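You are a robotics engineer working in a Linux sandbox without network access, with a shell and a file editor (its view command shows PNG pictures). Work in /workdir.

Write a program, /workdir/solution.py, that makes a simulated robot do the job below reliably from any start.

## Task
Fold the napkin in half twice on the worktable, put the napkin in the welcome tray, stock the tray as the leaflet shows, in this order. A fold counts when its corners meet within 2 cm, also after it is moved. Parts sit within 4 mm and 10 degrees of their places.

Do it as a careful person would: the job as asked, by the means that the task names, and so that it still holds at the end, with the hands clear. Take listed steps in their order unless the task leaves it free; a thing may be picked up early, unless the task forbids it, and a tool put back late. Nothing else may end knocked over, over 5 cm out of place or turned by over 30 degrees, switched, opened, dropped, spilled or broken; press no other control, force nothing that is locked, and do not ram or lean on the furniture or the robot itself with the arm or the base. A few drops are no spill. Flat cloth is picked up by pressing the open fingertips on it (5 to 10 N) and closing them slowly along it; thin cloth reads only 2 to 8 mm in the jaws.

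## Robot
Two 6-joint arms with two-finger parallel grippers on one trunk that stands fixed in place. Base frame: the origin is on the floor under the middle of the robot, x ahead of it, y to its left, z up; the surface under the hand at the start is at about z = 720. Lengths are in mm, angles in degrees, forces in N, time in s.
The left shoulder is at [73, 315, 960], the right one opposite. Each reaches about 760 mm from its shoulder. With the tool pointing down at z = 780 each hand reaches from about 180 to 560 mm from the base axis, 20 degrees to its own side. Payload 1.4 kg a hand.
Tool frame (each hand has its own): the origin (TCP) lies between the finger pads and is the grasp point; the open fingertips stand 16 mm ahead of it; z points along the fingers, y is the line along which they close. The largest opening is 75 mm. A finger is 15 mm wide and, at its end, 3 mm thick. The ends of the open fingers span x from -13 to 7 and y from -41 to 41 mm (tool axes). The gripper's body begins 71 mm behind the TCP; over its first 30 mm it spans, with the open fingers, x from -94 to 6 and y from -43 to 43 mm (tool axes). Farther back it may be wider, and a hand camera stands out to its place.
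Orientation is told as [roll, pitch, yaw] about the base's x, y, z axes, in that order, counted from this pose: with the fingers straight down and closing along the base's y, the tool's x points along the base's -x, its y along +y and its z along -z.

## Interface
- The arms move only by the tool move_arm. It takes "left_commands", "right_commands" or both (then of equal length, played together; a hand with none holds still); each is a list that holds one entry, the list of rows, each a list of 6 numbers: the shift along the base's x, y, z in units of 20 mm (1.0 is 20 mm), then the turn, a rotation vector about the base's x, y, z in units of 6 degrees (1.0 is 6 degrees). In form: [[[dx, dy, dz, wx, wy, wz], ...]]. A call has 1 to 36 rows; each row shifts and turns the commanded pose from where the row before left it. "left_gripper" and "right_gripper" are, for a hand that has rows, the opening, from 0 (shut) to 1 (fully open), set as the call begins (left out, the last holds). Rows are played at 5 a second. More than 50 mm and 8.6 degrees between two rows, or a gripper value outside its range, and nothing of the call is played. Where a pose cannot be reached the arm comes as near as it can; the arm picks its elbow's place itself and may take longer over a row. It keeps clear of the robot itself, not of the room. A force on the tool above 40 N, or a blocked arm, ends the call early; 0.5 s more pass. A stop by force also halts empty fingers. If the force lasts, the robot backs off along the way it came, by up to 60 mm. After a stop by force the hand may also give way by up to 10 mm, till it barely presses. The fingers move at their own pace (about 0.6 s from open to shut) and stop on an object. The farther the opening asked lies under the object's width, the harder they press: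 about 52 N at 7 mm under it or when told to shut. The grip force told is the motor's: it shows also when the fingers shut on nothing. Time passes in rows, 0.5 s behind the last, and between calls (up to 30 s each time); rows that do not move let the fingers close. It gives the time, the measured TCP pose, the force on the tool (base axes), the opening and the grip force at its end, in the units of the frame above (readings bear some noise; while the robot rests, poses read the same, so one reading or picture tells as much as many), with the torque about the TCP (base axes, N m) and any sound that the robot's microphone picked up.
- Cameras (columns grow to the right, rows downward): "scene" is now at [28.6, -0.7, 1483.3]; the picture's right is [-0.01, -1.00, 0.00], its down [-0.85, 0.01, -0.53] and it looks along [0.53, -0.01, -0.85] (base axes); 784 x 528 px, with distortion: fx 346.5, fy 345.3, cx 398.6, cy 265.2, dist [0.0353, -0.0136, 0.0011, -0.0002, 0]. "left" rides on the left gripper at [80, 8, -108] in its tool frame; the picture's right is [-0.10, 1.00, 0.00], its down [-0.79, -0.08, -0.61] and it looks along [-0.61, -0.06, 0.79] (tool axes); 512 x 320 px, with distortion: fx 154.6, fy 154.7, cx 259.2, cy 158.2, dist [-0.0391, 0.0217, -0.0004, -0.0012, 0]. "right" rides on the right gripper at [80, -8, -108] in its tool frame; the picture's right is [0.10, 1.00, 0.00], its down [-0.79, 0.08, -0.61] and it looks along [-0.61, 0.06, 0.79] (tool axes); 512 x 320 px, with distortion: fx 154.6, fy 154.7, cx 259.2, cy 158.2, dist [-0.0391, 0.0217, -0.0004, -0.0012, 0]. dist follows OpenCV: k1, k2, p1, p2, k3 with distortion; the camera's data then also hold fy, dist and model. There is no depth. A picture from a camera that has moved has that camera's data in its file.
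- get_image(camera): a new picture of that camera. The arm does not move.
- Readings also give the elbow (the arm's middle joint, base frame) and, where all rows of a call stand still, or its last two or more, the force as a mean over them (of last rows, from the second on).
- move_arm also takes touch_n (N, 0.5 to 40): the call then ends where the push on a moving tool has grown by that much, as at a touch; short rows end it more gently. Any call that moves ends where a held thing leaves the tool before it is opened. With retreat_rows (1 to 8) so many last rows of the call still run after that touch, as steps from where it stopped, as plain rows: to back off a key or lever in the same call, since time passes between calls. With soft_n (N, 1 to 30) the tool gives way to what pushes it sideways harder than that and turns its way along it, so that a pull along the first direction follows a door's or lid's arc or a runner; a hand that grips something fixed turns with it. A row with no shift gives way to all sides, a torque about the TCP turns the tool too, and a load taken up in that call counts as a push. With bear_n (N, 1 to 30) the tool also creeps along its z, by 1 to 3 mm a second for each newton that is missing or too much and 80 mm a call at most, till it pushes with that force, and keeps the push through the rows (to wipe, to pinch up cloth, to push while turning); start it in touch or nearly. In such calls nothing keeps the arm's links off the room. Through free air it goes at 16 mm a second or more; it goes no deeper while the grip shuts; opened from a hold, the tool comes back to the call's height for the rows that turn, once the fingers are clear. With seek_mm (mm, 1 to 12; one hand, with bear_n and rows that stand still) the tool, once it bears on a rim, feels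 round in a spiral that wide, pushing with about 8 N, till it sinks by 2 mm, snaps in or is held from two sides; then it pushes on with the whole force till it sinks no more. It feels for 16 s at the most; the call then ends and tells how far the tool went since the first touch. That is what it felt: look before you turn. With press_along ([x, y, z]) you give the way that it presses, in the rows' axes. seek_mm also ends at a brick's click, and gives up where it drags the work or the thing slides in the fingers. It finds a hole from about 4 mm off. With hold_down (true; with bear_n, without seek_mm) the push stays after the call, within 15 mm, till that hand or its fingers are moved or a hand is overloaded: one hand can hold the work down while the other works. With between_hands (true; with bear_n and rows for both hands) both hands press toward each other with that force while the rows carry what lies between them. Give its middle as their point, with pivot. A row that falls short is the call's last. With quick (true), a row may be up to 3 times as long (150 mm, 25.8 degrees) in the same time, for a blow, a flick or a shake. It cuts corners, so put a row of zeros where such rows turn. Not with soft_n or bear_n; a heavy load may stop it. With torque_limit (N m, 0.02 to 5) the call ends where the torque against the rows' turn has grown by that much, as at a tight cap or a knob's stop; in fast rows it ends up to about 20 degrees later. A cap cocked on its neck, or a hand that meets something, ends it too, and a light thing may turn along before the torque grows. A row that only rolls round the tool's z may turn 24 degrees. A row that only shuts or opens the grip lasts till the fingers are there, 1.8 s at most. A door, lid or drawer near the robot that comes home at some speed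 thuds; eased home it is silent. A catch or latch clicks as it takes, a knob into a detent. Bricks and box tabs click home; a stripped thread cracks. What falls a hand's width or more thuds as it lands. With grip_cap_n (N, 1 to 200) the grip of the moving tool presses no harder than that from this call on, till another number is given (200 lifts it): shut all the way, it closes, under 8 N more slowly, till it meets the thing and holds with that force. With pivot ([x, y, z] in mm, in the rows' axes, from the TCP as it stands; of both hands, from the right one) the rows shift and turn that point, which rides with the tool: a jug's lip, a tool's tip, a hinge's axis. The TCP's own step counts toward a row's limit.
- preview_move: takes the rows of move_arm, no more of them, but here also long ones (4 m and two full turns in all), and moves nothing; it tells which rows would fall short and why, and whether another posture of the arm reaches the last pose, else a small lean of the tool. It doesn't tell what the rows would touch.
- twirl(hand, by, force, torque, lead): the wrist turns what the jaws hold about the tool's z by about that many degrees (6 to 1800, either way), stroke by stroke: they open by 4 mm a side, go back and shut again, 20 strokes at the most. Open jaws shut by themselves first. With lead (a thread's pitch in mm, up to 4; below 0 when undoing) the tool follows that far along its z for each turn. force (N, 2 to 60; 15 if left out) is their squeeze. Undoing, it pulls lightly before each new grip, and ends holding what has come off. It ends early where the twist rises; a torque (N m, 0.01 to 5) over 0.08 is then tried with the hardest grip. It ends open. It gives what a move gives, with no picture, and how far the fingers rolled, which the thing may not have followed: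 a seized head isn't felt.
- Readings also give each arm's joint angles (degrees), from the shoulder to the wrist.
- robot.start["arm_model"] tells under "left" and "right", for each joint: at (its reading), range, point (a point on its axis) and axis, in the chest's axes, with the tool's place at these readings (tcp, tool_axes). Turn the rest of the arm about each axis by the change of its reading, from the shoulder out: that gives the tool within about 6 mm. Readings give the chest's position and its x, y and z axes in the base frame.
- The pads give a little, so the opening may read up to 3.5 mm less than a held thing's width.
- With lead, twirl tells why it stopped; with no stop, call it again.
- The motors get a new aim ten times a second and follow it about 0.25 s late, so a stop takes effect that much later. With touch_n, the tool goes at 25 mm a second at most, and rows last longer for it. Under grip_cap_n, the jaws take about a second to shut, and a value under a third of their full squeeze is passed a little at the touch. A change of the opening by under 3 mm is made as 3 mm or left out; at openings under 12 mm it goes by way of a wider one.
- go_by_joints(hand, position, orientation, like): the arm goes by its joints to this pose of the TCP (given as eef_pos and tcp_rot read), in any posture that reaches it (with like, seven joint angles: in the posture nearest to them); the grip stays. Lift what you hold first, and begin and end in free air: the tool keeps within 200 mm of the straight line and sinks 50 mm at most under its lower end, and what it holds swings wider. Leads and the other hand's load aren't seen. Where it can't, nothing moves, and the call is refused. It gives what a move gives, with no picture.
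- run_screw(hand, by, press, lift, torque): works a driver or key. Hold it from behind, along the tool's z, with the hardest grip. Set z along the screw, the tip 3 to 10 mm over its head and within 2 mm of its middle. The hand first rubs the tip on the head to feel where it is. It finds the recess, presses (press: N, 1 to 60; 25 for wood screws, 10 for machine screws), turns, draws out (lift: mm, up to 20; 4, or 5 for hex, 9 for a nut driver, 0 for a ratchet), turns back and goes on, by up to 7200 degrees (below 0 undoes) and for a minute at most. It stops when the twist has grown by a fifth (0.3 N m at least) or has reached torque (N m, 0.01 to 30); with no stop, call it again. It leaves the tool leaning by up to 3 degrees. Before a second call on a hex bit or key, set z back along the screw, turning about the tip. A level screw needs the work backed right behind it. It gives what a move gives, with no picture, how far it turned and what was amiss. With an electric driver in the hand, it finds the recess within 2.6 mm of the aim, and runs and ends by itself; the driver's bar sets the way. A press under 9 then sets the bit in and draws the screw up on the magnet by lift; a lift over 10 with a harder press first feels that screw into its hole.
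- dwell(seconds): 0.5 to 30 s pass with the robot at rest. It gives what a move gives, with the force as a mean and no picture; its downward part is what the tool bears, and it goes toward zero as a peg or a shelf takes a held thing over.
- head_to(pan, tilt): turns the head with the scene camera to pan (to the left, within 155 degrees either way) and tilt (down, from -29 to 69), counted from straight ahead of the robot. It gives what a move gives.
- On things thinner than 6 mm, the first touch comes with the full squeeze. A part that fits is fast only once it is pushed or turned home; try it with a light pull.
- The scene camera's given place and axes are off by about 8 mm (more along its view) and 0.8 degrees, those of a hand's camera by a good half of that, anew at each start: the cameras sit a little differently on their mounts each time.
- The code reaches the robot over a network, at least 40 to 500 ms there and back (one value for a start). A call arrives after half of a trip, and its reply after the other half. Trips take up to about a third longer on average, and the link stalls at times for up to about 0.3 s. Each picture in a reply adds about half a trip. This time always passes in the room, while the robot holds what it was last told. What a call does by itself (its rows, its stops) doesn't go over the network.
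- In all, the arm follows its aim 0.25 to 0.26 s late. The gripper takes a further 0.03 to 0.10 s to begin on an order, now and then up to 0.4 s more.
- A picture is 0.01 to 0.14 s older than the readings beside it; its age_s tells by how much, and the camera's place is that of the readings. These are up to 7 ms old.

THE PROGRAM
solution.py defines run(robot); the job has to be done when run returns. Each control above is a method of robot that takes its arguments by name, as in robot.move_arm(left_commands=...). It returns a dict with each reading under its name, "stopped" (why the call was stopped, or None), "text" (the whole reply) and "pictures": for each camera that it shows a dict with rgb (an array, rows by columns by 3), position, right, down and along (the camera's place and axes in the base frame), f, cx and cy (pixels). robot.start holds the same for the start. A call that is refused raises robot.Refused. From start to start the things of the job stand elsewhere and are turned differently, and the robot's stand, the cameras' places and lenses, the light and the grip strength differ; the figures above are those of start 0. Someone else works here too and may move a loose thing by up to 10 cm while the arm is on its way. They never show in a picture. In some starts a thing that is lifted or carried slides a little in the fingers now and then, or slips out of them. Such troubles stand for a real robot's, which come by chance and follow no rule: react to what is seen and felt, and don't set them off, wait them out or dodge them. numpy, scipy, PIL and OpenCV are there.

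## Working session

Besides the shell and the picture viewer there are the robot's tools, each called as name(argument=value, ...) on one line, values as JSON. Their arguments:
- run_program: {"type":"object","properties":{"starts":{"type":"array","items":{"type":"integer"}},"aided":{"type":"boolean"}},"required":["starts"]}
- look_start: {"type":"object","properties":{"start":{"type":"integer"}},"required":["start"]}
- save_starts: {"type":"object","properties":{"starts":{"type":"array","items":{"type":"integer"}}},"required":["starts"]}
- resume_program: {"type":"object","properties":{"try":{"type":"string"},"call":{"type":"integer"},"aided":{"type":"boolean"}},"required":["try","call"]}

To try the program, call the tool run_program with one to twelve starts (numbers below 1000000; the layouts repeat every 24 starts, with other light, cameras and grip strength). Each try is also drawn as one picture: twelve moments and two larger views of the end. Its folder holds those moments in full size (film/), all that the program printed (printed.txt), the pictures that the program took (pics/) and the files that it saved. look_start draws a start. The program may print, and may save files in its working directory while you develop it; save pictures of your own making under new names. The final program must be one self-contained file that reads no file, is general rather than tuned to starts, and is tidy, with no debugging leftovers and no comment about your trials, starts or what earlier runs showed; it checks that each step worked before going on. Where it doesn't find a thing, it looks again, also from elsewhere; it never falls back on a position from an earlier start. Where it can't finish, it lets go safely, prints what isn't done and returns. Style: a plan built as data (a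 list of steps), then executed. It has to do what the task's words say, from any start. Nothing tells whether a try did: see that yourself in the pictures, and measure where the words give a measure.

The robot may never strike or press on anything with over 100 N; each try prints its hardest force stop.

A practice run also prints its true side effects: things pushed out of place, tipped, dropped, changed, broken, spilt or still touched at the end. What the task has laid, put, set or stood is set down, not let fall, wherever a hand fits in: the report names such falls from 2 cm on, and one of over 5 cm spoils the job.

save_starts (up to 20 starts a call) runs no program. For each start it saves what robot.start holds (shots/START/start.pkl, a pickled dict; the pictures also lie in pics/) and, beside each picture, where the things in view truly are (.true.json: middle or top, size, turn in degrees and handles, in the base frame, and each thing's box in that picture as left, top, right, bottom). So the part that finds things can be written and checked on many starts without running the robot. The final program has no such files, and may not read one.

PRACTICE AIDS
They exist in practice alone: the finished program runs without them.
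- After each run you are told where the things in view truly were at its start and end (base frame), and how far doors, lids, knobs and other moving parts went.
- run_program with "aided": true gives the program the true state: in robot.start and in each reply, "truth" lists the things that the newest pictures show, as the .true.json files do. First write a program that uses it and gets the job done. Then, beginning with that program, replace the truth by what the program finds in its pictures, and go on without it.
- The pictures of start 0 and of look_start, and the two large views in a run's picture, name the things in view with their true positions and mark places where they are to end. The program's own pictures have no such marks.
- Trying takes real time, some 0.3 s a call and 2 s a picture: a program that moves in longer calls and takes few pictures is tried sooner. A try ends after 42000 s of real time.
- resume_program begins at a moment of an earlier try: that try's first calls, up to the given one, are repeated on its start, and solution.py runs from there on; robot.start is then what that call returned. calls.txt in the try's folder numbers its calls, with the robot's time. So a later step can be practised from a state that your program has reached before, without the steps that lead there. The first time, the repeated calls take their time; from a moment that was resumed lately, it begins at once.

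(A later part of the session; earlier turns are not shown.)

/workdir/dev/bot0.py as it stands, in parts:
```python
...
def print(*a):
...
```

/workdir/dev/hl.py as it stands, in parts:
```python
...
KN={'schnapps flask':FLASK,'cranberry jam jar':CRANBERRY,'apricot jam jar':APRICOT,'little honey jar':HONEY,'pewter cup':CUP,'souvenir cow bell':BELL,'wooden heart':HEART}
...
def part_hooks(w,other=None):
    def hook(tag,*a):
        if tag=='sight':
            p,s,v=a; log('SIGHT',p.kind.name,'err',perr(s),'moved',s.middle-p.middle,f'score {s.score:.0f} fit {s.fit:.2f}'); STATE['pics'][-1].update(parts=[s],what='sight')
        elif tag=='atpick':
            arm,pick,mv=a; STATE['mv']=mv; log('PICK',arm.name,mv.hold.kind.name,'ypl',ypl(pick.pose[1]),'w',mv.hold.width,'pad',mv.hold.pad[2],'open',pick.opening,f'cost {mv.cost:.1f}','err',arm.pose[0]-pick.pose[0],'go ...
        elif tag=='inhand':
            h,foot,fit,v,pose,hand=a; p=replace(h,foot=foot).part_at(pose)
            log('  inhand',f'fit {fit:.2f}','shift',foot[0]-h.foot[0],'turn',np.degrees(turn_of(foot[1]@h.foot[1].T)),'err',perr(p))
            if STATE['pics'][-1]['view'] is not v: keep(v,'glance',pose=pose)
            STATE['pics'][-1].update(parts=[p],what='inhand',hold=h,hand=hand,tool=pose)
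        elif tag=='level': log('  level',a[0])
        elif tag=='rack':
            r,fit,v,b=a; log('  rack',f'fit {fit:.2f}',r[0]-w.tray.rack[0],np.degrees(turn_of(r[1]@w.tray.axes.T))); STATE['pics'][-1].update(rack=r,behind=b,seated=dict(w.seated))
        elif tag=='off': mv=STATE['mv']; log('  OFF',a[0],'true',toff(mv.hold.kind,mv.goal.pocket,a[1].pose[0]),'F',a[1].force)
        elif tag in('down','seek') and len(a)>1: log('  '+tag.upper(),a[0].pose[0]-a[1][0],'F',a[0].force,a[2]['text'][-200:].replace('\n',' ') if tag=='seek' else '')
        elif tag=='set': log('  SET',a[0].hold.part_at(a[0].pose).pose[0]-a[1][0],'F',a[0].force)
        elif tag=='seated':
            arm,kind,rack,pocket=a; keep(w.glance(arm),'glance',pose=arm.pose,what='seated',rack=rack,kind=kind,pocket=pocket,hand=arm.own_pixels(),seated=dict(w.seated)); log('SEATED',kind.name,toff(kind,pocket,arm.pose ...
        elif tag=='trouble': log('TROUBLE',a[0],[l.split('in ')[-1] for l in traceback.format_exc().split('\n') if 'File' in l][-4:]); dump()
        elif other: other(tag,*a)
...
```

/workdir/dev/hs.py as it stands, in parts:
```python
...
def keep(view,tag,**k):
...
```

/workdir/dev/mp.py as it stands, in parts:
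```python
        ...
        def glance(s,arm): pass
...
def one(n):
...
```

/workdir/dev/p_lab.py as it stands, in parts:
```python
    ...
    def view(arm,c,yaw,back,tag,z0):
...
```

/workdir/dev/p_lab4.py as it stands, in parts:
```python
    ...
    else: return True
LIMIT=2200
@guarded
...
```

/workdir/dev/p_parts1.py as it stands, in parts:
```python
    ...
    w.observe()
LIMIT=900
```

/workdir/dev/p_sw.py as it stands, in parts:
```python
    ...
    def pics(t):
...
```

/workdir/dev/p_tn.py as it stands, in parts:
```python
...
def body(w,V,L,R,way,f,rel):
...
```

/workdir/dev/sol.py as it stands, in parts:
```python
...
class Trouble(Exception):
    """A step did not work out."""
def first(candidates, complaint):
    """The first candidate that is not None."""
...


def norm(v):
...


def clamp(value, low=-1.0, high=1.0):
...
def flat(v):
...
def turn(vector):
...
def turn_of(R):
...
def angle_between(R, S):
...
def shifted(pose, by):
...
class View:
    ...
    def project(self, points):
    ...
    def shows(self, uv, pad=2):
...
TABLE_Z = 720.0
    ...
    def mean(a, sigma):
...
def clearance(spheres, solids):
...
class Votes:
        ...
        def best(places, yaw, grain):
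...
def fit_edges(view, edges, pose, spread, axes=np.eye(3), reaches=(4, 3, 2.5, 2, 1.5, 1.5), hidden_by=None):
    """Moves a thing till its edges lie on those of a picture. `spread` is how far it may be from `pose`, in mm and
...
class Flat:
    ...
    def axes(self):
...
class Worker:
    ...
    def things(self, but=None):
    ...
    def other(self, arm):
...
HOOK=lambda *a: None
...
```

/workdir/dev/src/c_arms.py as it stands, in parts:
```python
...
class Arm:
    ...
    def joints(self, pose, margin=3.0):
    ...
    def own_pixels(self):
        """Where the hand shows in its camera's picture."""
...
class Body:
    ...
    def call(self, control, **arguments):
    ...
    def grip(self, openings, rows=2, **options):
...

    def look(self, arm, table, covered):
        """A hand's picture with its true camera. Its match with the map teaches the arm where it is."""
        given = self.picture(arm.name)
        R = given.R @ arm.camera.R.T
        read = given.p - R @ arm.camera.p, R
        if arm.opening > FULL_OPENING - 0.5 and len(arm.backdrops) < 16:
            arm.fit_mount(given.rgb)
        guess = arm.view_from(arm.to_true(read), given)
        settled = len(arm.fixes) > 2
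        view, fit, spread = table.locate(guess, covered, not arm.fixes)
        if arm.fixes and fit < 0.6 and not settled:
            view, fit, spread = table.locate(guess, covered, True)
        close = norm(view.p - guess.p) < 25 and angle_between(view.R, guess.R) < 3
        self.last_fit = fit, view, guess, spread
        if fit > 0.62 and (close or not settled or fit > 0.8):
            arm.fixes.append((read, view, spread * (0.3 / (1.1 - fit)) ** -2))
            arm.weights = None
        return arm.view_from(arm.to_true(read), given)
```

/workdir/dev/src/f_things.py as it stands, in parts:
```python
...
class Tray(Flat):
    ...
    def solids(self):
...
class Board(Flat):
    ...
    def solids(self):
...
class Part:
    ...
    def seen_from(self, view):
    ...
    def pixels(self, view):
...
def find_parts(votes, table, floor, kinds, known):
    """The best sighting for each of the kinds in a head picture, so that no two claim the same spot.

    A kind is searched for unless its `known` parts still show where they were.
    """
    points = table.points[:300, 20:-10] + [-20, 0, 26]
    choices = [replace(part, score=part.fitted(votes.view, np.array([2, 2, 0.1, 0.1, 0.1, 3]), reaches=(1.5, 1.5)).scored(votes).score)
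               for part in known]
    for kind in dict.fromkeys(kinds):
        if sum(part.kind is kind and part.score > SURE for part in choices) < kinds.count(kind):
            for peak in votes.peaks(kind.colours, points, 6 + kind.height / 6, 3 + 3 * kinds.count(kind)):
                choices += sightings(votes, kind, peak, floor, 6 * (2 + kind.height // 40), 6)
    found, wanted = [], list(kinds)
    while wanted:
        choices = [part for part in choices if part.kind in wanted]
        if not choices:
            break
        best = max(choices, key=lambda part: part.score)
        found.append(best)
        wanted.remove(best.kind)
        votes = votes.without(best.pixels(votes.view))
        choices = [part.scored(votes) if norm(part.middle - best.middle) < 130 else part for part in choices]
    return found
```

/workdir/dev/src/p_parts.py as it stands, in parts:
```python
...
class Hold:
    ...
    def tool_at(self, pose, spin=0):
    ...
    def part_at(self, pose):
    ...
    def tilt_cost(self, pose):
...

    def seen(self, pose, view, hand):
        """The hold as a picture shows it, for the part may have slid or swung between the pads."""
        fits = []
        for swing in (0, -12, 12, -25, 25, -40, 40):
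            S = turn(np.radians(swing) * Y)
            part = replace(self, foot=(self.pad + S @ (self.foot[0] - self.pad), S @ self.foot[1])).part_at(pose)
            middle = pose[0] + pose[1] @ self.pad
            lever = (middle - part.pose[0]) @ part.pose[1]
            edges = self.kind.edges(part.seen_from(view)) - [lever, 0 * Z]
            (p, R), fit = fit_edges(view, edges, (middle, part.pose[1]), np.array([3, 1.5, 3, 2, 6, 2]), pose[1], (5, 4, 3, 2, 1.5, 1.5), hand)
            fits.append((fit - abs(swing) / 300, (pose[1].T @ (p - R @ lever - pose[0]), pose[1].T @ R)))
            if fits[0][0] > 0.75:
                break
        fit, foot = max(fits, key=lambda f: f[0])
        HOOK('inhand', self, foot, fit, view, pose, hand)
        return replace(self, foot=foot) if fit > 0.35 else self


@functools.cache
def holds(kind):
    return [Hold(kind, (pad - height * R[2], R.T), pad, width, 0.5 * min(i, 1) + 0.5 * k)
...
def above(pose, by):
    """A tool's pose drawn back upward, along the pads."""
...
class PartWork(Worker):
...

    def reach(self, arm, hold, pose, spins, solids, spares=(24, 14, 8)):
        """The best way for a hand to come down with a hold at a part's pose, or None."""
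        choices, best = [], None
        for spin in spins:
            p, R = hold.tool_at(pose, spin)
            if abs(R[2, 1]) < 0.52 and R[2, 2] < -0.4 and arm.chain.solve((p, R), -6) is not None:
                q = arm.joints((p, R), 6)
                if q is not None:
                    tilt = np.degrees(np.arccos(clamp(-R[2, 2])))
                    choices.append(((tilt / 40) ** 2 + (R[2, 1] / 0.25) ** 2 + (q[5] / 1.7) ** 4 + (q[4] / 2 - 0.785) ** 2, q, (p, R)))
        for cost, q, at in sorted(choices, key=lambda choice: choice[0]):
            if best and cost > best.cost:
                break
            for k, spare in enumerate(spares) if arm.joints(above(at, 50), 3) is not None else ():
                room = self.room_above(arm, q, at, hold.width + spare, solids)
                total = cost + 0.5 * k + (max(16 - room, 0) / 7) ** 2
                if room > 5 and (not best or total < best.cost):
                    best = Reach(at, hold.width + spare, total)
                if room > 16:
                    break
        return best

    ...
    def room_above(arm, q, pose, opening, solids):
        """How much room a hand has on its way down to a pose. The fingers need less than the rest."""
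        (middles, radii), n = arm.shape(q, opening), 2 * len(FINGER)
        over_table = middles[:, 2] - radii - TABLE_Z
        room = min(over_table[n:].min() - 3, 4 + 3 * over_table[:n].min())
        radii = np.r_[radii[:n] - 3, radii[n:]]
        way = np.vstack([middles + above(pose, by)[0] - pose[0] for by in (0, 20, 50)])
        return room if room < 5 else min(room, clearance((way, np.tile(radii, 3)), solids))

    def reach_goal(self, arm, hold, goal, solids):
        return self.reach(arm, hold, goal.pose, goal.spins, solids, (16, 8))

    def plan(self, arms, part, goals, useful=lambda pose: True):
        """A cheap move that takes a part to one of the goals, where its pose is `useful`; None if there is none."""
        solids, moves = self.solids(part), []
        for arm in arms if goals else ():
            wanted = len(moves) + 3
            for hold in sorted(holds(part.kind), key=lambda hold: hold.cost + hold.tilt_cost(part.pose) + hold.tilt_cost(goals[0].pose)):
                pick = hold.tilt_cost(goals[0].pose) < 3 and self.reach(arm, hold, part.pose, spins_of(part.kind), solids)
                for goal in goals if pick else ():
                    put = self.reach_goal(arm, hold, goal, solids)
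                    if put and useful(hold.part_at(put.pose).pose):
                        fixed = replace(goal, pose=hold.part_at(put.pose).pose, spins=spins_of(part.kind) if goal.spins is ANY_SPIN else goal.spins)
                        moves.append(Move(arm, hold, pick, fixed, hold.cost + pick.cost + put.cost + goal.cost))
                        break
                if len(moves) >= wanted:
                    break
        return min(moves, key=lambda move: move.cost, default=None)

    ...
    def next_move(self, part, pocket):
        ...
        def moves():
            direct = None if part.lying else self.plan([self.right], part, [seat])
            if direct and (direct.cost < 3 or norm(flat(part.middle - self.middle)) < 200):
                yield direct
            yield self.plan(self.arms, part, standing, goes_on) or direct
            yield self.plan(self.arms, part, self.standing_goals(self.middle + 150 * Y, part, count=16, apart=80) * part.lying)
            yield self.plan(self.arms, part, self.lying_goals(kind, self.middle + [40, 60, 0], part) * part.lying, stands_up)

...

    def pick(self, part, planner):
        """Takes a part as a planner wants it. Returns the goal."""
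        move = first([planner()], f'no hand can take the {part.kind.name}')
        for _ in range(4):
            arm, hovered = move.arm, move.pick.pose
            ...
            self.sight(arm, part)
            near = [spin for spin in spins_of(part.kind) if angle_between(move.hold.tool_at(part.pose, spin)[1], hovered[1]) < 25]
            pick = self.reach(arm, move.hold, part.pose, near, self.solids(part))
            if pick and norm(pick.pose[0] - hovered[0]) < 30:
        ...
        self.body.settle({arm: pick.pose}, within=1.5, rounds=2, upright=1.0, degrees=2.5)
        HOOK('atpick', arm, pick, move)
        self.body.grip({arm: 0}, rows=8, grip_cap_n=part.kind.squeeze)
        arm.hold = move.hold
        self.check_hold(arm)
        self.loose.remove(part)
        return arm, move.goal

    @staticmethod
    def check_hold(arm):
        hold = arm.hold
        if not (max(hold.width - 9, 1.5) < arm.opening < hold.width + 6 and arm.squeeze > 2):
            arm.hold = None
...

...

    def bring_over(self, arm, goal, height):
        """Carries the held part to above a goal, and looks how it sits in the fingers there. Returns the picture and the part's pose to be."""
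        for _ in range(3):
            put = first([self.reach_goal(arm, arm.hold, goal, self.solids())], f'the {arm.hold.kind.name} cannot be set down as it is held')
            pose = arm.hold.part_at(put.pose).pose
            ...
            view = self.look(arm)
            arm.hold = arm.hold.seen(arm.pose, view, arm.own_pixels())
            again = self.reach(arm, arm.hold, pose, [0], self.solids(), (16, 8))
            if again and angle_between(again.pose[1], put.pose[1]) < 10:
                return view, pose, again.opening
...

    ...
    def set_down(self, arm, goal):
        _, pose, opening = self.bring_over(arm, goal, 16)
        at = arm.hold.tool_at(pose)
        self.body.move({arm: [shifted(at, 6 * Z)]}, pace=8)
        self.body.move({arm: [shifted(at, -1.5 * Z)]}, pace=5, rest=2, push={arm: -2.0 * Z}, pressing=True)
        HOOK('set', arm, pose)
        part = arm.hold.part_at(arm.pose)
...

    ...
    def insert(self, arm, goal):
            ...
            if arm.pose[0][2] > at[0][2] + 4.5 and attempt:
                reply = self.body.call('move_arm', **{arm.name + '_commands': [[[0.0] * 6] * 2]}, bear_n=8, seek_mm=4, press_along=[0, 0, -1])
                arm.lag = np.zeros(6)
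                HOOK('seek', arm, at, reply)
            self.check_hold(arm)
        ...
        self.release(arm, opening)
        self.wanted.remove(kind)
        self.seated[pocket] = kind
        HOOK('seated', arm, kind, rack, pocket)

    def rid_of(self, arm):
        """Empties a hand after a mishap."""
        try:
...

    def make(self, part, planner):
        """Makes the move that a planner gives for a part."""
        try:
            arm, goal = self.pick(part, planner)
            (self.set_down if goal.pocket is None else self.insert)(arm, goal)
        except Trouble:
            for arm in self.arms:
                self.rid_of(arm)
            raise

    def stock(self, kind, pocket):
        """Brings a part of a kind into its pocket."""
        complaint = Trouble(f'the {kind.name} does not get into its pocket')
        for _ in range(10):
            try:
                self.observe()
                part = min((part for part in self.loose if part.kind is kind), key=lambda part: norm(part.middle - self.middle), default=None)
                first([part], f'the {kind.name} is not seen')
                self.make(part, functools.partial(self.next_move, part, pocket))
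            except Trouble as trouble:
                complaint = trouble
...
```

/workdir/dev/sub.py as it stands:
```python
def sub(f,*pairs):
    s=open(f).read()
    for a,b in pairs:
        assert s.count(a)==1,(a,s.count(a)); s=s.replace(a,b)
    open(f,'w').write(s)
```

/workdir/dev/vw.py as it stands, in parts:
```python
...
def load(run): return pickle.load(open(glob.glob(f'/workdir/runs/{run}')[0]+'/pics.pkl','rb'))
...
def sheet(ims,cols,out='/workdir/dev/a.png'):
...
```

```bash
cd /workdir/dev; cp -r src src_old11; python - <<'E'
from sub import sub
s=open('src/p_parts.py').read()
a=s.index("    def seen(self, pose, view, hand):"); b=s.index("@functools.cache\ndef holds")
s=s[:a]+'''    def closed_at(self, meant, pose):
        """The hold that comes of shutting the fingers at `pose` instead of the pose that was meant."""
        S = turn(turn_of(pose[1].T @ meant[1]) * Y)
        return replace(self, foot=(S @ self.foot[0] + (meant[0] - pose[0]) @ pose[1] * [1, 0, 1], S @ self.foot[1]))

    def is_like(self, other):
        return self.kind is other.kind and self.width == other.width and angle_between(self.foot[1], other.foot[1]) < 25

    def seen(self, pose, view, hidden_by):
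        """The hold as a picture shows it, for the part may have slid between the pads."""
        middle, part, fits = pose[0] + pose[1] @ self.pad, self.part_at(pose), []
        lever = (middle - part.pose[0]) @ part.pose[1]
        edges = self.kind.edges(part.seen_from(view)) - [lever, 0 * Z]
        for slid in (0, -7, 7, -14, 14):
            (p, R), fit = fit_edges(view, edges, (middle + slid * part.pose[1][:, 2], part.pose[1]), np.array([2.5, 1.5, 2.5, 3, 3, 3]),
                                    pose[1], (5, 4, 3, 2, 1.5, 1.5), hidden_by)
            fits.append((fit - abs(slid) / 70, (pose[1].T @ (p - R @ lever - pose[0]), pose[1].T @ R)))
            if fits[0][0] > 0.62:
                break
        fit, foot = max(fits, key=lambda f: f[0])
        HOOK('inhand', self, foot, fit, view, pose, hidden_by)
        return replace(self, foot=foot) if fit > 0.35 else self


'''+s[b:]
open('src/p_parts.py','w').write(s)
sub('src/p_parts.py',
('''    def reach(self, arm, hold, pose, spins, solids, spares=(24, 14, 8)):
        """The best way for a hand to come down with a hold at a part's pose, or None."""''',
'''    failed_holds = ()

    def reach(self, arm, hold, pose, spins, solids, spares=(24, 14, 8), margin=6.0):
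        """The best way for a hand to come down with a hold at a part's pose, or None. `margin` is kept from joint ends and things."""'''),
("q = arm.joints((p, R), 6)","q = arm.joints((p, R), margin)"),
("""                    choices.append(((tilt / 40) ** 2 + (R[2, 1] / 0.25) ** 2 + (q[5] / 1.7) ** 4 + (q[4] / 2 - 0.785) ** 2, q, (p, R)))
""","""                    sight = np.linspace(p + 25 * Z + R @ arm.camera.p, pose[0] + 45 * Z, 7), np.zeros(7)
                    blind = max(26 - clearance(sight, solids), 0) / 14
                    choices.append(((tilt / 40) ** 2 + (R[2, 1] / 0.25) ** 2 + (q[5] / 1.7) ** 4 + (q[4] / 2 - 0.785) ** 2 + blind ** 2, q, (p, R)))
"""),
("if arm.joints(above(at, 50), 3) is not None else ():","if arm.joints(above(at, 50), margin / 2) is not None else ():"),
("if room > 5 and (not best","if room > margin - 1 and (not best"),
("return room if room < 5 else min(","return room if room < 0 else min("),
("""    def reach_goal(self, arm, hold, goal, solids):
        return self.reach(arm, hold, goal.pose, goal.spins, solids, (16, 8))
""","""    def reach_goal(self, arm, hold, goal, solids, margin=6.0):
        return self.reach(arm, hold, goal.pose, goal.spins, solids, (16, 8), margin)

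    def hold_cost(self, hold):
        return hold.cost + 1.5 * sum(map(hold.is_like, self.failed_holds))
"""),
("key=lambda hold: hold.cost + hold.tilt_cost(part.pose)","key=lambda hold: self.hold_cost(hold) + hold.tilt_cost(part.pose)"),
("fixed, hold.cost + pick.cost","fixed, self.hold_cost(hold) + pick.cost"),
("if direct and (direct.cost < 3 or norm(flat(part.middle - self.middle)) < 200):","if direct and (direct.pick.cost < 1.2 or norm(flat(part.middle - self.middle)) < 110):"),
("pick = self.reach(arm, move.hold, part.pose, near, self.solids(part))","pick = self.reach(arm, move.hold, part.pose, near, self.solids(part), margin=4)"),
("""        HOOK('atpick', arm, pick, move)
        self.body.grip({arm: 0}, rows=8, grip_cap_n=part.kind.squeeze)
        arm.hold = move.hold
        self.check_hold(arm)
        self.loose.remove(part)
""","""        HOOK('atpick', arm, pick, move)
        self.failed_holds += (move.hold,)
        if norm(arm.pose[0] - pick.pose[0]) > 9:
            raise Trouble(f'the hand does not get to the {part.kind.name}')
        hold = move.hold.closed_at(pick.pose, arm.pose)
        self.body.grip({arm: 0}, rows=8, grip_cap_n=part.kind.squeeze)
        arm.hold = hold
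        self.check_hold(arm)
        self.loose.remove(part)
"""),
("max(hold.width - 9, 1.5) < arm.opening < hold.width + 6","max(hold.width - 5.5, 1.5) < arm.opening < hold.width + 4"),
("put = first([self.reach_goal(arm, arm.hold, goal, self.solids())]","put = first([self.reach_goal(arm, arm.hold, goal, self.solids(), 1.0)]"),
("""            arm.hold = arm.hold.seen(arm.pose, view, arm.own_pixels())
            again = self.reach(arm, arm.hold, pose, [0], self.solids(), (16, 8))
""","""            self.see_hold(arm, view)
            again = self.reach(arm, arm.hold, pose, [0], self.solids(), (16, 8), 1.0)
"""),
("""    def bring_over(self""","""    def see_hold(self, arm, view):
        nearer = [part.pixels(view) for part in self.parts if norm(part.middle - view.p) < norm(arm.pose[0] - view.p)]
        arm.hold = arm.hold.seen(arm.pose, view, np.any(nearer + [arm.own_pixels()], axis=0))

    def bring_over(self"""),
("""                arm.hold = arm.hold.seen(arm.pose, view, arm.own_pixels())
""","""                self.see_hold(arm, view)
"""),
("""        _, pose, opening = self.bring_over(arm, goal, 16)
        at = arm.hold.tool_at(pose)
        self.body.move({arm: [shifted(at, 6 * Z)]}, pace=8)
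        self.body.move({arm: [shifted(at, -1.5 * Z)]}, pace=5, rest=2, push={arm: -2.0 * Z}, pressing=True)
""","""        _, pose, opening = self.bring_over(arm, goal, 22)
        self.body.move({arm: [shifted(arm.hold.tool_at(pose), 4 * Z)]}, pace=6)
        self.body.bear_down(arm, 2.0, 6)
"""),
("""                reply = self.body.call('move_arm', **{arm.name + '_commands': [[[0.0] * 6] * 2]}, bear_n=8, seek_mm=4, press_along=[0, 0, -1])
                arm.lag = np.zeros(6)
""","""                reply = self.body.bear_down(arm, 8.0, 2, seek_mm=4)
"""),
("""            (self.set_down if goal.pocket is None else self.insert)(arm, goal)
""","""            (self.set_down if goal.pocket is None else self.insert)(arm, goal)
            self.failed_holds = ()
"""),
("""        self.wanted.remove(kind)
        self.seated[pocket] = kind
        HOOK('seated', arm, kind, rack, pocket)
""","""        HOOK('seated', arm, kind, rack, pocket)
        self.wanted.remove(kind)
        self.seated[pocket] = kind
"""),
("""                self.make(part, functools.partial(self.next_move, part, pocket))
""","""                if not self.make(part, functools.partial(self.next_move, part, pocket)):
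                    self.make_room(part.middle, part)
"""),
("""    def make(self, part, planner):
        \"\"\"Makes the move that a planner gives for a part.\"\"\"
        try:
            arm, goal = self.pick(part, planner)
""","""    def make(self, part, planner):
        \"\"\"Makes the move that a planner gives for a part. Tells whether there was one.\"\"\"
        move = planner()
        if not move:
            return False
        try:
            arm, goal = self.pick(part, move, planner)
"""),
("""                self.rid_of(arm)
            raise
""","""                self.rid_of(arm)
            raise
        return True

    def make_room(self, place, but=None):
        \"\"\"Takes the part that is nearest to a place, of those that can be taken, out of the way.\"\"\"
        wish = np.array([self.table.low[0] + 130, 400, TABLE_Z])
        for part in sorted(self.loose, key=lambda part: norm(part.middle - place))[:4]:
            if part is not but and self.make(part, functools.partial(self.way_aside, part, wish)):
                return
        raise Trouble('nothing can be taken out of the way')
"""),
("""    def pick(self, part, planner):
        \"\"\"Takes a part as a planner wants it. Returns the goal.\"\"\"
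        move = first([planner()], f'no hand can take the {part.kind.name}')
""","""    def pick(self, part, move, planner):
        \"\"\"Takes a part for a move, or for a new one from the planner if it lies differently. Returns the arm and the goal.\"\"\"
"""),
)
sub('src/c_arms.py',
("""    def look(self, arm, table""","""    def bear_down(self, arm, force, rows, **options):
        \"\"\"Lets a hand sink till it pushes with a force.\"\"\"
        reply = self.call('move_arm', **{arm.name + '_commands': [[[0.0] * 6] * rows]}, bear_n=force, press_along=[0, 0, -1], **options)
        arm.lag = np.zeros(6)
        return reply

    def look(self, arm, table"""))
sub('src/f_things.py',("    points = table.points[:300, 20:-10] + [-20, 0, 26]\n","    points = table.points[:300, 20:-10] + [-20, 0, 26]\n"))
E
python build.py; cat mp.py | head -60; cat > t106.py <<'E'
from pv import *
import hl,glob,sol
res=[]
sol.HOOK=lambda tag,*a: res.append(a[2])
for r in sorted(glob.glob('/workdir/runs/082*')):
    P=pickle.load(open(r+'/pics.pkl','rb')); last=-99
    for p in P:
        if p.get('what')!='inhand': continue
        new=p['n']-last>9; last=p['n']
        if not new: continue
        h,v,pose,hand=p['hold'],p['view'],p['tool'],p['hand']; g=h.seen(pose,v,hand)
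        t=min([t for t in p['truth'] if KN.get(t['name']) is h.kind and 'centre' in t],key=lambda t:norm(t['centre']-pose[0]),default={'tilt':'?'})
        print(r[-3:],p['n'],h.kind.name[:4],f'{res[-1]:.2f}',g.foot[0]-h.foot[0],np.degrees(turn_of(g.foot[1]@h.foot[1].T)),'tilt',round(np.degrees(np.arccos(clamp(g.part_at(pose).pose[1][2,2])))),t['tilt'])
E
python t106.py | sed 's/  */ /g'
```

```text
"""mock run of the parts job on the stored head pictures"""
import sys,time; from mock import *; from pv import layout,tl,KN
from multiprocessing import Pool
np.set_printoptions(precision=0,suppress=True)
STEPS=[(FLASK,0),(HONEY,3),(APRICOT,2),(CRANBERRY,1),(HEART,6),(BELL,5),(CUP,4),(CUP,7)]
H={}
for h in pickle.load(open('heads.pkl','rb')): H.setdefault(h['n']%24,h)
Hold.seen=lambda s,*a:s
def made(n,cls=PartWork):
    hs.log=lambda *a:None; m=Mock(n); h=H[n]
    class W(cls):
        def look(s,arm): pass
        def glance(s,arm): pass
        def sight(s,arm,part): pass
        def overview(s): return h['view']
        def aim(s,arm,rack,pocket,spin,view,shifts=0): return rack,arm.hold.tool_at(Tray.seat(rack,pocket),spin)
        def pick(s,part,planner):
            def pl():
                t=time.time(); mv=planner(); s.note.append(f'{part.kind.name[:5]}{"~"*int(part.lying)}:'+(f'{mv.arm.name[0]}{hs.ypl(mv.pick.pose[1])[1]:.0f}>{"P" if mv.goal.pocket is not None else "S" if mv.goal.pose[1][2,2]>.7 else "L"} c{mv.cost:.0f}' if mv else 'NONE')+(f' {time.time()-t:.0f}s' if time.time()-t>2 else ''))
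                if mv: m.held=mv.hold.width; m.cur=part
                return mv
            return cls.pick(s,part,pl)
    w=W(m); w.note=[]; w.wanted=[k for k,_ in STEPS]; w.head=h['view']; w.table=TableMap(h['mid']); w.table.add(w.head,w.table.known); w.find_large_things(w.head); w.table.known&=~w.covered(w.head.p)
    w.observe(); w.observe=w.park; m.w=w; m.cur=None; m.solids=lambda:w.solids(m.cur) if not m.fresh() else []
    m.fresh=lambda:False; return w,m
def one(n):
    t0=time.time(); w,m=made(n); w.cloth=None; t1=time.time(); lev=[]
    def hook(tag,*a):
        if tag=='trouble': w.note.append('!'+str(a[0]))
        if tag=='level': lev.append(int(a[0]))
        if tag=='set': pass
    sol.HOOK=hook
    try:
        for k,p in STEPS: w.stock(k,p)
    except Trouble as e: w.note.append('FAIL '+str(e))
    except Exception: w.note.append(traceback.format_exc()[-400:])
    return f'{n}: cpu {t1-t0:.0f}+{time.time()-t1:.0f} fits {w.tray.fit:.2f} {w.board.fit:.2f} {w.leaflet.fit:.2f} '+' | '.join(dict.fromkeys(w.note))+f' lev {max(lev or [0])} '+m.report()
if __name__=='__main__':
    with Pool(2) as P:
        for r in P.imap(one,[int(a) for a in sys.argv[1:]] or sorted(H)): print(r[:900],flush=True)
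810 41 flas 0.67 [ 0.9 -1.6 -1. ] [ 0.6 -1.4 -0.8] tilt 3 4
810 56 flas 0.83 [ 2.1 -1.2 0.1] [ 0.8 0.4 -0.2] tilt 1 1
810 82 hone 0.75 [0.1 0. 2.9] [-1. -1.3 -0. ] tilt 2 1
810 100 hone 0.77 [ 1.4 -0. -0.4] [ 0. -0.2 -0. ] tilt 1 1
810 135 hone 0.72 [3.5 0.3 2.3] [-0.9 -0.1 -0.1] tilt 1 0
810 178 apri 0.84 [ 2.7 0.5 -2.7] [-0.2 -1.3 0.1] tilt 1 2
810 201 cran 0.63 [2.9 0.1 6.2] [-1.1 0.1 0.2] tilt 1 1
810 222 cran 0.67 [ 1. -1.1 -0.4] [ 0.5 -2. -0.7] tilt 1 2
810 238 cran 0.24 [0. 0. 0.] [0. 0. 0.] tilt 1 1
810 275 hear 0.80 [-3.2 -1.1 -0.2] [ 1. -1.7 1.1] tilt 3 1
810 292 hear 0.79 [-1.2 -0.4 0.2] [-0.1 -1.3 -1.1] tilt 1 0
810 314 bell 0.82 [ 0.8 -1. 0.9] [ 0.4 -0.1 0. ] tilt 1 1
810 331 bell 0.63 [-3.9 -0.3 1.1] [ 0.8 -3.4 0.1] tilt 4 4
810 357 bell 0.61 [5.1 0.1 7.8] [-0.4 1.6 -0.6] tilt 2 1
810 377 bell 0.72 [ 0.3 -0.3 2.4] [ 0.4 -1.2 0. ] tilt 2 1
816 37 flas 0.63 [-0.4 -0.8 0.1] [ 0.3 -1.5 0.1] tilt 1 0
816 53 flas 0.70 [-0.2 -1. 2.1] [ 0. -0. 0.1] tilt 2 3
816 78 hone 0.75 [ 2.3 0.1 -4.8] [-0.7 -0.1 -0.1] tilt 1 1
816 98 hone 0.70 [ 1.9 -0.7 3. ] [ 0.6 -0.3 0.1] tilt 1 0
816 133 hone 0.80 [ 0.5 1.4 -0.3] [-1.3 0.8 0.1] tilt 1 1
816 161 apri 0.22 [0. 0. 0.] [0. 0. 0.] tilt 90 157
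816 179 apri 0.77 [4.2 2.1 1.5] [-1.5 2.9 0.1] tilt 3 180
816 219 cran 0.54 [ 5.2 -2.5 -0. ] [-0.7 1.7 -2.1] tilt 93 91
816 236 cran 0.98 [-0.6 0.3 -3.4] [ 0. -0.2 -0.1] tilt 2 2
816 251 cran 0.70 [-3.1 1.5 0. ] [-1.6 -1.1 0.7] tilt 2 1
816 271 cran 0.59 [-1.9 1. -0. ] [-0.8 -1.1 0.3] tilt 1 1
816 290 cran 0.66 [-1.1 0.9 0.3] [-0.9 -1.1 0.3] tilt 2 1
816 309 cran 0.71 [-2.7 1.4 -0.8] [-1.5 -1.4 0.6] tilt 2 1
816 328 cran 0.57 [-0.8 0.2 0.3] [ 0.8 0.3 -0.4] tilt 1 2
818 41 flas 0.64 [-2.5 1.4 1.6] [-0.8 -1. 0.4] tilt 1 2
818 57 flas 0.66 [ 2.3 -0.4 -1.6] [ 0.2 -0.8 -0.1] tilt 2 3
831 39 flas 0.50 [-1.8 -8. 5.8] [ 6.9 -4.4 -1.5] tilt 7 8
831 54 flas 0.71 [-2.7 -1.2 -1. ] [ 0.8 -0.4 -0.1] tilt 1 1
831 92 hone 0.47 [ 2.4 1.2 -1.2] [-0.7 6.8 0.7] tilt 8 2
```

```bash
cd /workdir/dev; python - <<'E'
from sub import sub
sub('mp.py',
("""        def pick(s,part,planner):
""","""        def see_hold(s,*a): pass
        def make(s,part,planner):
"""),("return cls.pick(s,part,pl)","return cls.make(s,part,pl)"))
sub('p_parts1.py',("LIMIT=900","LIMIT=2200"))
sub('hl.py',("keep(w.glance(arm),'glance',pose=arm.pose,what='seated'","keep(w.glance(arm),'glance',pose=arm.pose,what='seated'"))
E
grep -n "bear_n\|def move_arm" mock.py; timeout 570 python mp.py 0 1 2 3 4 5 8 9 10 12 14 15 16 17 18 21 22 23 2>&1 | cut -c1-420
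```

```text
23:    def move_arm(s,**k):
0: cpu 7+36 fits 1.00 0.86 0.71 flask:l0>S c0 | flask:r-15>P c1 | honey:l-10>S c1 | honey:r-5>P c0 | apric~:l-10>L c2 6s | apric~:r45>S c3 3s | apric:r-0>P c0 | cranb~:l30>L c2 4s | cranb~:r45>S c3 3s | cranb:r20>P c3 | heart~:l1>L c1 4s | heart~:r44>S c6 | heart:r-0>P c0 | bell:l-5>S c0 | bell:r5>P c1 | cup:l-0>S c0 | cup:r-10>P c3 | cup:r-5>P c1 lev 80 gap 290  room -9 (right body vs 15@[ 569. -499.  787.] nib [ 50
1: cpu 7+26 fits 1.00 0.84 0.69 flask~:l-0>L c2 2s | flask~:r45>S c3 | flask:r25>P c1 | honey:l0>S c0 | honey:r30>P c2 | apric:l0>S c0 2s | apric:r30>P c2 | cranb~:l30>L c3 4s | cranb~:r-40>S c3 | cranb:r40>P c5 3s | heart:r20>P c1 | bell:r35>P c4 | cup:l-0>S c0 | cup:r-5>P c2 | cup:r40>P c3 lev 150 gap 209  room -7 (right finger vs 6@[ 607. -384.  729.] nib [ 566. -295.  735.] in ['stock', 'make', 'insert']) j3 17 s
2: cpu 7+17 fits 0.98 0.73 0.69 flask:l25>S c1 | flask:r-15>P c2 | honey:l5>S c0 | honey:r-5>P c0 | apric:l5>S c0 | apric:r-5>P c0 | cranb:l25>S c1 | cranb:r20>P c3 | heart:l0>S c0 | heart:r-0>P c0 | bell:l-5>S c0 | bell:r10>P c1 | cup:l-0>S c0 | cup:r20>P c3 | cup:r-5>P c1 lev 80 gap 310  room -9 (right finger vs 6@[ 523. -417.  729.] nib [ 603. -415.  732.] in ['stock', 'make', 'insert']) j3 22 short 0 t 522
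3: cpu 7+29 fits 0.99 0.94 0.65 flask~:l-26>S c10 | flask:r-0>P c0 | honey:l0>S c0 | honey:r-5>P c0 | apric~:l-40>S c3 | apric:r-0>P c0 | cranb~:l30>L c2 5s | cranb~:r45>S c3 4s | cranb:r-15>P c3 | heart~:l9>L c4 3s | heart~:l44>S c7 | heart:r-0>P c0 | bell:l-5>S c1 | bell:r5>P c1 | cup:l-0>S c0 | cup:r-5>P c1 lev 80 gap 186  room -2 (right finger vs 17@[ 350. -438.  750.] nib [ 370. -489.  744.] in ['stock', 'make',
4: cpu 7+25 fits 0.99 0.93 0.70 flask:l30>S c1 | flask:r25>P c1 | honey:l0>S c0 | honey:r-5>P c0 | apric~:l-10>L c1 6s | apric~:l40>S c4 | apric:r-0>P c0 | cranb:r30>P c2 | heart:l-0>S c0 | heart:r-0>P c0 | bell:l-5>S c0 | bell:r10>P c1 | cup~:l36>S c5 | cup:r-20>P c3 | cup~:l4>L c6 3s | cup~:r41>S c3 | cup:r-5>P c1 lev 80 gap 253  room -6 (right finger vs 6@[ 474. -560.  729.] nib [ 555. -571.  736.] in ['stock', 'm
5: cpu 7+39 fits 1.00 0.95 0.69 flask~:l10>L c1 | flask~:r45>S c3 | flask:r-10>P c1 | honey~:l30>L c2 4s | honey~:r45>S c3 3s | honey:r-5>P c0 | apric~:l0>L c1 6s | apric~:r45>S c3 3s | apric:r-0>P c0 | cranb:l-5>S c1 | cranb:r20>P c3 | heart~:l1>L c1 5s | heart~:r44>S c6 | heart:r-0>P c0 | bell:l-5>S c0 | bell:r5>P c1 | cup:l-0>S c0 | cup:r-5>P c3 | cup~:l-36>S c2 | cup:r-5>P c1 lev 80 gap 227  room -9 (right body v
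8: cpu 7+37 fits 1.00 0.77 0.69 flask:l-0>S c0 | flask:r35>P c2 | honey:l-5>S c2 | honey:r40>P c3 | apric:r40>P c3 2s | cranb:l-15>S c2 | cranb:r55>P c8 3s | heart~:l1>L c2 5s | heart~:r44>S c6 | heart:r25>P c2 | bell:r30>P c4 | cup~:l-24>L c3 7s | cup~:l-30>S c5 2s | cup:r-15>P c2 | cup:l-0>S c0 | cup:r30>P c3 lev 150 gap 249  room -11 (right finger vs 6@[ 590. -579.  729.] nib [ 525. -642.  729.] in ['stock', 'make
9: cpu 7+18 fits 0.99 0.89 0.70 flask:l25>S c1 | flask:r-0>P c0 | honey:l5>S c0 | honey:r30>P c2 | apric:r25>P c1 | cranb~:l40>L c3 2s | cranb~:r40>S c4 | cranb:r5>P c3 | heart:l5>S c0 | heart:r15>P c0 | bell:r35>P c3 | cup~:r41>S c3 | cup:r-5>P c1 | cup:l-0>S c0 | cup:r30>P c2 lev 150 gap 275  room -4 (right finger vs 6@[ 569. -401.  729.] nib [ 470. -407.  737.] in ['stock', 'make', 'insert']) j3 18 short 0 t 516
10: cpu 7+31 fits 0.99 0.84 0.69 flask~:l0>L c3 2s | flask~:l-40>S c4 | flask:r-0>P c0 | honey:l0>S c0 | honey:r-5>P c0 | apric:r30>P c2 | cranb:l30>S c1 | cranb:r5>P c4 | heart~:l1>L c1 4s | heart~:r44>S c6 | heart:r-0>P c0 | bell~:l0>L c2 2s | bell~:l-40>S c4 | bell:r5>P c0 | cup:l-0>S c0 | cup:r-5>P c1 | cup~:l44>L c3 3s | cup~:r41>S c3 2s lev 80 gap 249  room -2 (right finger vs 6@[ 418. -410.  729.] nib [ 435. -
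12: cpu 8+26 fits 0.99 0.88 0.69 flask~:l40>L c5 4s | flask~:r45>S c3 2s | flask:r-0>P c1 | honey:l5>S c0 | honey:r-0>P c0 | apric:l0>S c0 | apric:r-0>P c0 | cranb~:l30>L c2 4s | cranb~:r45>S c3 | cranb:r20>P c3 | heart:l-15>S c2 | heart:r-0>P c0 | bell:l-5>S c1 | bell:r5>P c1 | cup:l-0>S c0 | cup:r5>P c2 | cup:l30>S c1 | cup:r-0>P c1 lev 60 gap 246  room -8 (right body vs 15@[ 584. -354.  787.] nib [ 520. -361.  736
14: cpu 7+17 fits 0.98 0.85 0.74 flask~:l0>L c3 | flask~:l-40>S c3 | flask:r-0>P c0 | honey:l0>S c0 | honey:r-5>P c0 | apric:r40>P c3 | cranb:l0>S c0 | cranb:r-5>P c4 | heart:l0>S c0 | heart:r-5>P c1 | bell:l-10>S c0 | bell:r-0>P c1 | cup:l-0>S c0 | cup:r-5>P c1 | cup~:l-36>S c3 lev 80 gap 157  room -2 (right finger vs 6@[ 446. -314.  729.] nib [ 486. -244.  739.] in ['stock', 'make', 'insert']) j3 28 short 0 t 558
15: cpu 7+6 fits 1.00 0.68 0.70 flask:l25>S c1 | flask:r-0>P c0 | honey:l5>S c0 | honey:r25>P c1 | apric:l0>S c0 | apric:r-5>P c3 | !the right hand cannot reach [ 584. -275.  763.] | !the right hand cannot reach [ 584. -275.  880.] | FAIL the right hand cannot reach [ 584. -275.  880.] lev 60 gap 231  room -7 (right finger vs 6@[ 558. -300.  729.] nib [ 634. -273.  733.] in ['stock', 'make', 'insert']) j3 22 short 0 
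16: cpu 7+17 fits 0.99 0.82 0.69 flask~:l10>L c1 | flask~:r45>S c3 | flask:r-0>P c0 | honey:l0>S c0 | honey:r-5>P c0 | apric:r30>P c2 | cranb:l0>S c0 | cranb:r5>P c5 | heart:l-10>S c0 | heart:r-0>P c0 | bell:l-5>S c0 | bell:r5>P c1 | cup:l-0>S c0 | cup:r-5>P c1 lev 80 gap 159  room -2 (left finger vs 11@[308.   4. 740.] nib [303.   9. 761.] in ['stock', 'make', 'set_down']) j3 27 short 0 t 559
17: cpu 7+33 fits 1.00 0.91 0.73 flask~:l28>L c6 | flask~:r40>S c3 | flask:r-0>P c0 | honey:l0>S c0 | honey:r-10>P c1 | apric:r35>P c2 | cranb~:l30>L c2 8s | cranb~:r-34>S c5 3s | cranb:r5>P c3 | heart~:l21>L c3 5s | heart~:l44>S c7 | heart:r-0>P c1 | bell:l0>S c0 | bell:r-0>P c0 | cup:l-0>S c0 | cup:r-5>P c1 | cup:r-0>P c2 lev 150 gap 184  room -8 (right finger vs 6@[ 480. -137.  729.] nib [ 551. -170.  734.] in ['s
18: cpu 7+15 fits 1.00 0.82 0.69 flask~:l-40>S c3 | flask:r-0>P c0 | honey:l0>S c0 | honey:r-5>P c0 | apric:r35>P c2 | cranb:l5>S c0 | cranb:r5>P c3 | heart:l0>S c0 | heart:r-5>P c0 | bell:l-5>S c1 | bell:r-0>P c0 | cup:l-0>S c0 | cup:r-5>P c1 | cup:l-5>S c1 lev 150 gap 191  room -3 (right finger vs 6@[ 435. -232.  729.] nib [ 513. -243.  738.] in ['stock', 'make', 'insert']) j3 23 short 0 t 483
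21: cpu 7+32 fits 0.99 0.97 0.71 flask~:l19>L c5 | flask~:r40>S c3 | flask:r25>P c1 | honey:l0>S c0 | honey:r25>P c1 | apric:l0>S c0 | apric:r20>P c3 | cranb~:l30>L c2 5s | cranb~:r40>S c4 4s | cranb:r40>P c3 3s | heart:l0>S c0 | heart:r-5>P c1 | bell:l0>S c0 | bell:r5>P c1 | cup:l-0>S c0 | cup:r-5>P c2 | cup~:l-4>L c4 3s | cup~:l-35>S c4 | cup:r5>P c1 lev 150 gap 244  room -8 (right finger vs 6@[ 588. -215.  729.] n
22: cpu 7+28 fits 0.97 0.82 0.70 flask~:l-0>L c1 3s | flask~:r45>S c3 | flask:r40>P c3 | honey~:l0>L c1 6s | honey~:l40>S c5 | honey:r45>P c3 | apric:r40>P c4 | cranb:l-10>S c2 | cranb:r55>P c8 3s | heart:l0>S c0 | heart:r25>P c1 | bell:l-5>S c1 | bell:r30>P c4 | cup:l-0>S c0 | cup:r25>P c2 | cup:r-25>P c3 lev 150 gap 196  room -10 (right finger vs 6@[ 661. -427.  729.] nib [ 685. -459.  729.] in ['stock', 'make', 'i
23: cpu 7+23 fits 1.00 0.82 0.69 flask:l-5>S c1 | flask:r-0>P c0 | honey:l0>S c0 | honey:r-5>P c0 | apric:r30>P c2 | cranb~:l30>L c2 4s | cranb~:r45>S c3 3s | cranb:r-5>P c4 | heart:l-5>S c0 | heart:r-5>P c1 | bell~:l0>L c1 2s | bell~:r45>S c4 | bell:r5>P c1 | cup:l-0>S c0 | cup:r-0>P c1 | cup:r-5>P c1 lev 80 gap 201  room -5 (right finger vs 6@[ 490. -416.  729.] nib [ 495. -497.  736.] in ['stock', 'make', 'insert'
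```

```bash
cd /workdir; ls dev/*.png | head -30; sed -n 60,150p dev/src/a_geometry.py
```

```text
dev/a.png
dev/b.png
dev/m0.png
dev/m1.png
dev/m2.png
dev/m3.png
def heading(degrees):
    return np.array([np.cos(np.radians(degrees)), np.sin(np.radians(degrees)), 0.0])


def bearing(v):
    return float(np.degrees(np.arctan2(v[1], v[0])))


def wrap(degrees, period=360.0):
    return (degrees + period / 2) % period - period / 2


def turn(vector):
    return cv2.Rodrigues(np.asarray(vector, float))[0]


def turn_of(R):
    return Rotation.from_matrix(R).as_rotvec()


def angle_between(R, S):
    return float(np.degrees(np.arccos(np.clip((np.trace(R.T @ S) - 1) / 2, -1, 1))))


def tool(yaw, lean=0.0, roll=0.0):
    """Fingers down, the camera behind them as seen along `yaw`, the tips leaning ahead by `lean`."""
    return turn(math.radians(yaw) * Z) @ turn(-math.radians(lean) * Y) @ turn(math.radians(roll) * X) @ DOWN


def blend(a, b, t):
    return a[0] + t * (b[0] - a[0]), turn(t * turn_of(b[1] @ a[1].T)) @ a[1]


def shifted(pose, by):
    return pose[0] + by, pose[1]


class Chain:
    """An arm's kinematics: a swing, three joints in an upright plane, a bend and a roll."""

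    def __init__(self, model, chest):
        P = np.array(model['point'], float)[JOINTS] + chest
        A = np.array([unit(a) for a in np.array(model['axis'], float)[JOINTS]])
        p = np.array(model['tcp'], float) + chest
        R = Rotation.from_matrix(np.array(model['tool_axes']).T).as_matrix()
        for i, a in enumerate(np.radians(model['at'])[JOINTS]):
            back = turn(-a * A[i])
            P[i + 1:] = P[i] + (P[i + 1:] - P[i]) @ back.T
            A[i + 1:] = A[i + 1:] @ back.T
            p, R = P[i] + back @ (p - P[i]), back @ R
        P[1:, 1] = P[0, 1]
        P[5, 2] = P[4, 2]
        self.P, self.A, self.p, self.R = P, np.round(A), p, R
        self.links = [complex(b[2] - a[2], b[0] - a[0]) for a, b in ((P[1], P[2]), (P[2], P[3]), (P[3], P[5]))]
        self.low, self.high = np.radians(np.array(model['range'])[JOINTS]).T
        self.base = flat(P[0])

    def frames(self, q):
        """The tool's pose, and a point and the axis of each joint."""
        R, t = np.eye(3), np.zeros(3)
        P, A = np.zeros((6, 3)), np.zeros((6, 3))
        for i in range(6):
            P[i], A[i] = R @ self.P[i] + t, R @ self.A[i]
            R = R @ turn(q[i] * self.A[i])
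            t = P[i] - R @ self.P[i]
        return R @ self.p + t, R @ self.R, P, A

    def pose(self, q):
        return self.frames(q)[:2]

    def solve(self, pose, margin=2.0):
        """Joint angles for a pose, `margin` degrees inside their ranges (the elbow thrice that); None if there are none."""
        R = pose[1] @ self.R.T
        wrist = pose[0] + R @ (self.P[5] - self.p)
        swing = math.atan2(wrist[1] - self.base[1], wrist[0] - self.base[0])
        M = turn(-swing * Z) @ R
        s = self.A[4][0]
        pitch, bend, roll = math.atan2(s * M[0, 1], s * M[2, 1]), math.acos(clamp(M[1, 1])), math.atan2(s * M[1, 0], -s * M[1, 2])
        upper, fore, hand = self.links
        aim = complex(wrist[2] - self.P[1][2], math.hypot(*(wrist - self.base)[:2]) + self.base[0] - self.P[1][0])
        aim -= hand * cmath.exp(1j * pitch)
        cosine = (abs(aim) ** 2 - abs(upper) ** 2 - abs(fore) ** 2) / (2 * abs(upper * fore))
        elbow = math.acos(clamp(cosine)) - cmath.phase(fore / upper)
        shoulder = cmath.phase(aim / (upper + fore * cmath.exp(1j * elbow)))
        q = np.array([swing * self.A[0][2], shoulder, elbow, math.remainder(pitch - shoulder - elbow, math.tau), bend, roll])
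        room = math.radians(margin)
        inside = (q >= self.low + room).all() and (q <= self.high - room).all() and elbow >= self.low[2] + 3 * room
        return q if inside and abs(cosine) < 1 else None


class View:
```

```bash
cd /workdir/dev; cat > t107.py <<'E'
from pv import *
import hl
W,OFF=pickle.load(open('/workdir/runs/082_start831/before0.pkl','rb')); L=W['leaflet']; best=[]
s,t=np.meshgrid(np.arange(-210,210,.5),np.arange(148,-148,-.5)); Pn=L.KEY+s[...,None]*X+t[...,None]*LEAFLET_UP; Pw=L.pose[0]+Pn@L.axes.T
for p in load('082_start831'):
    v=p['view']; uv=v.project(Pw[::40,::40]); ok=v.shows(uv)&((Pw[::40,::40]-v.p)@v.R[:,2]>10)
    if ok.mean()>.8: best.append((np.linalg.norm(np.diff(uv,axis=1),axis=-1)[ok[:,1:]].mean(),p['n'],v))
best.sort(key=lambda b:-b[0]); print([(round(b[0],1),b[1]) for b in best])
sheet([cv2.remap(b[2].rgb,*b[2].project(Pw).astype('f4').transpose(2,0,1),cv2.INTER_CUBIC) for b in best[:2]],2)
E
python t107.py
```

```text
[(np.float64(7.9), 92), (np.float64(7.7), 10), (np.float64(7.5), 7), (np.float64(7.3), 4), (np.float64(7.3), 16), (np.float64(7.3), 31), (np.float64(7.3), 46), (np.float64(7.3), 80), (np.float64(6.4), 33), (np.float64(6.4), 9), (np.float64(6.4), 39), (np.float64(5.4), 6)]
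```

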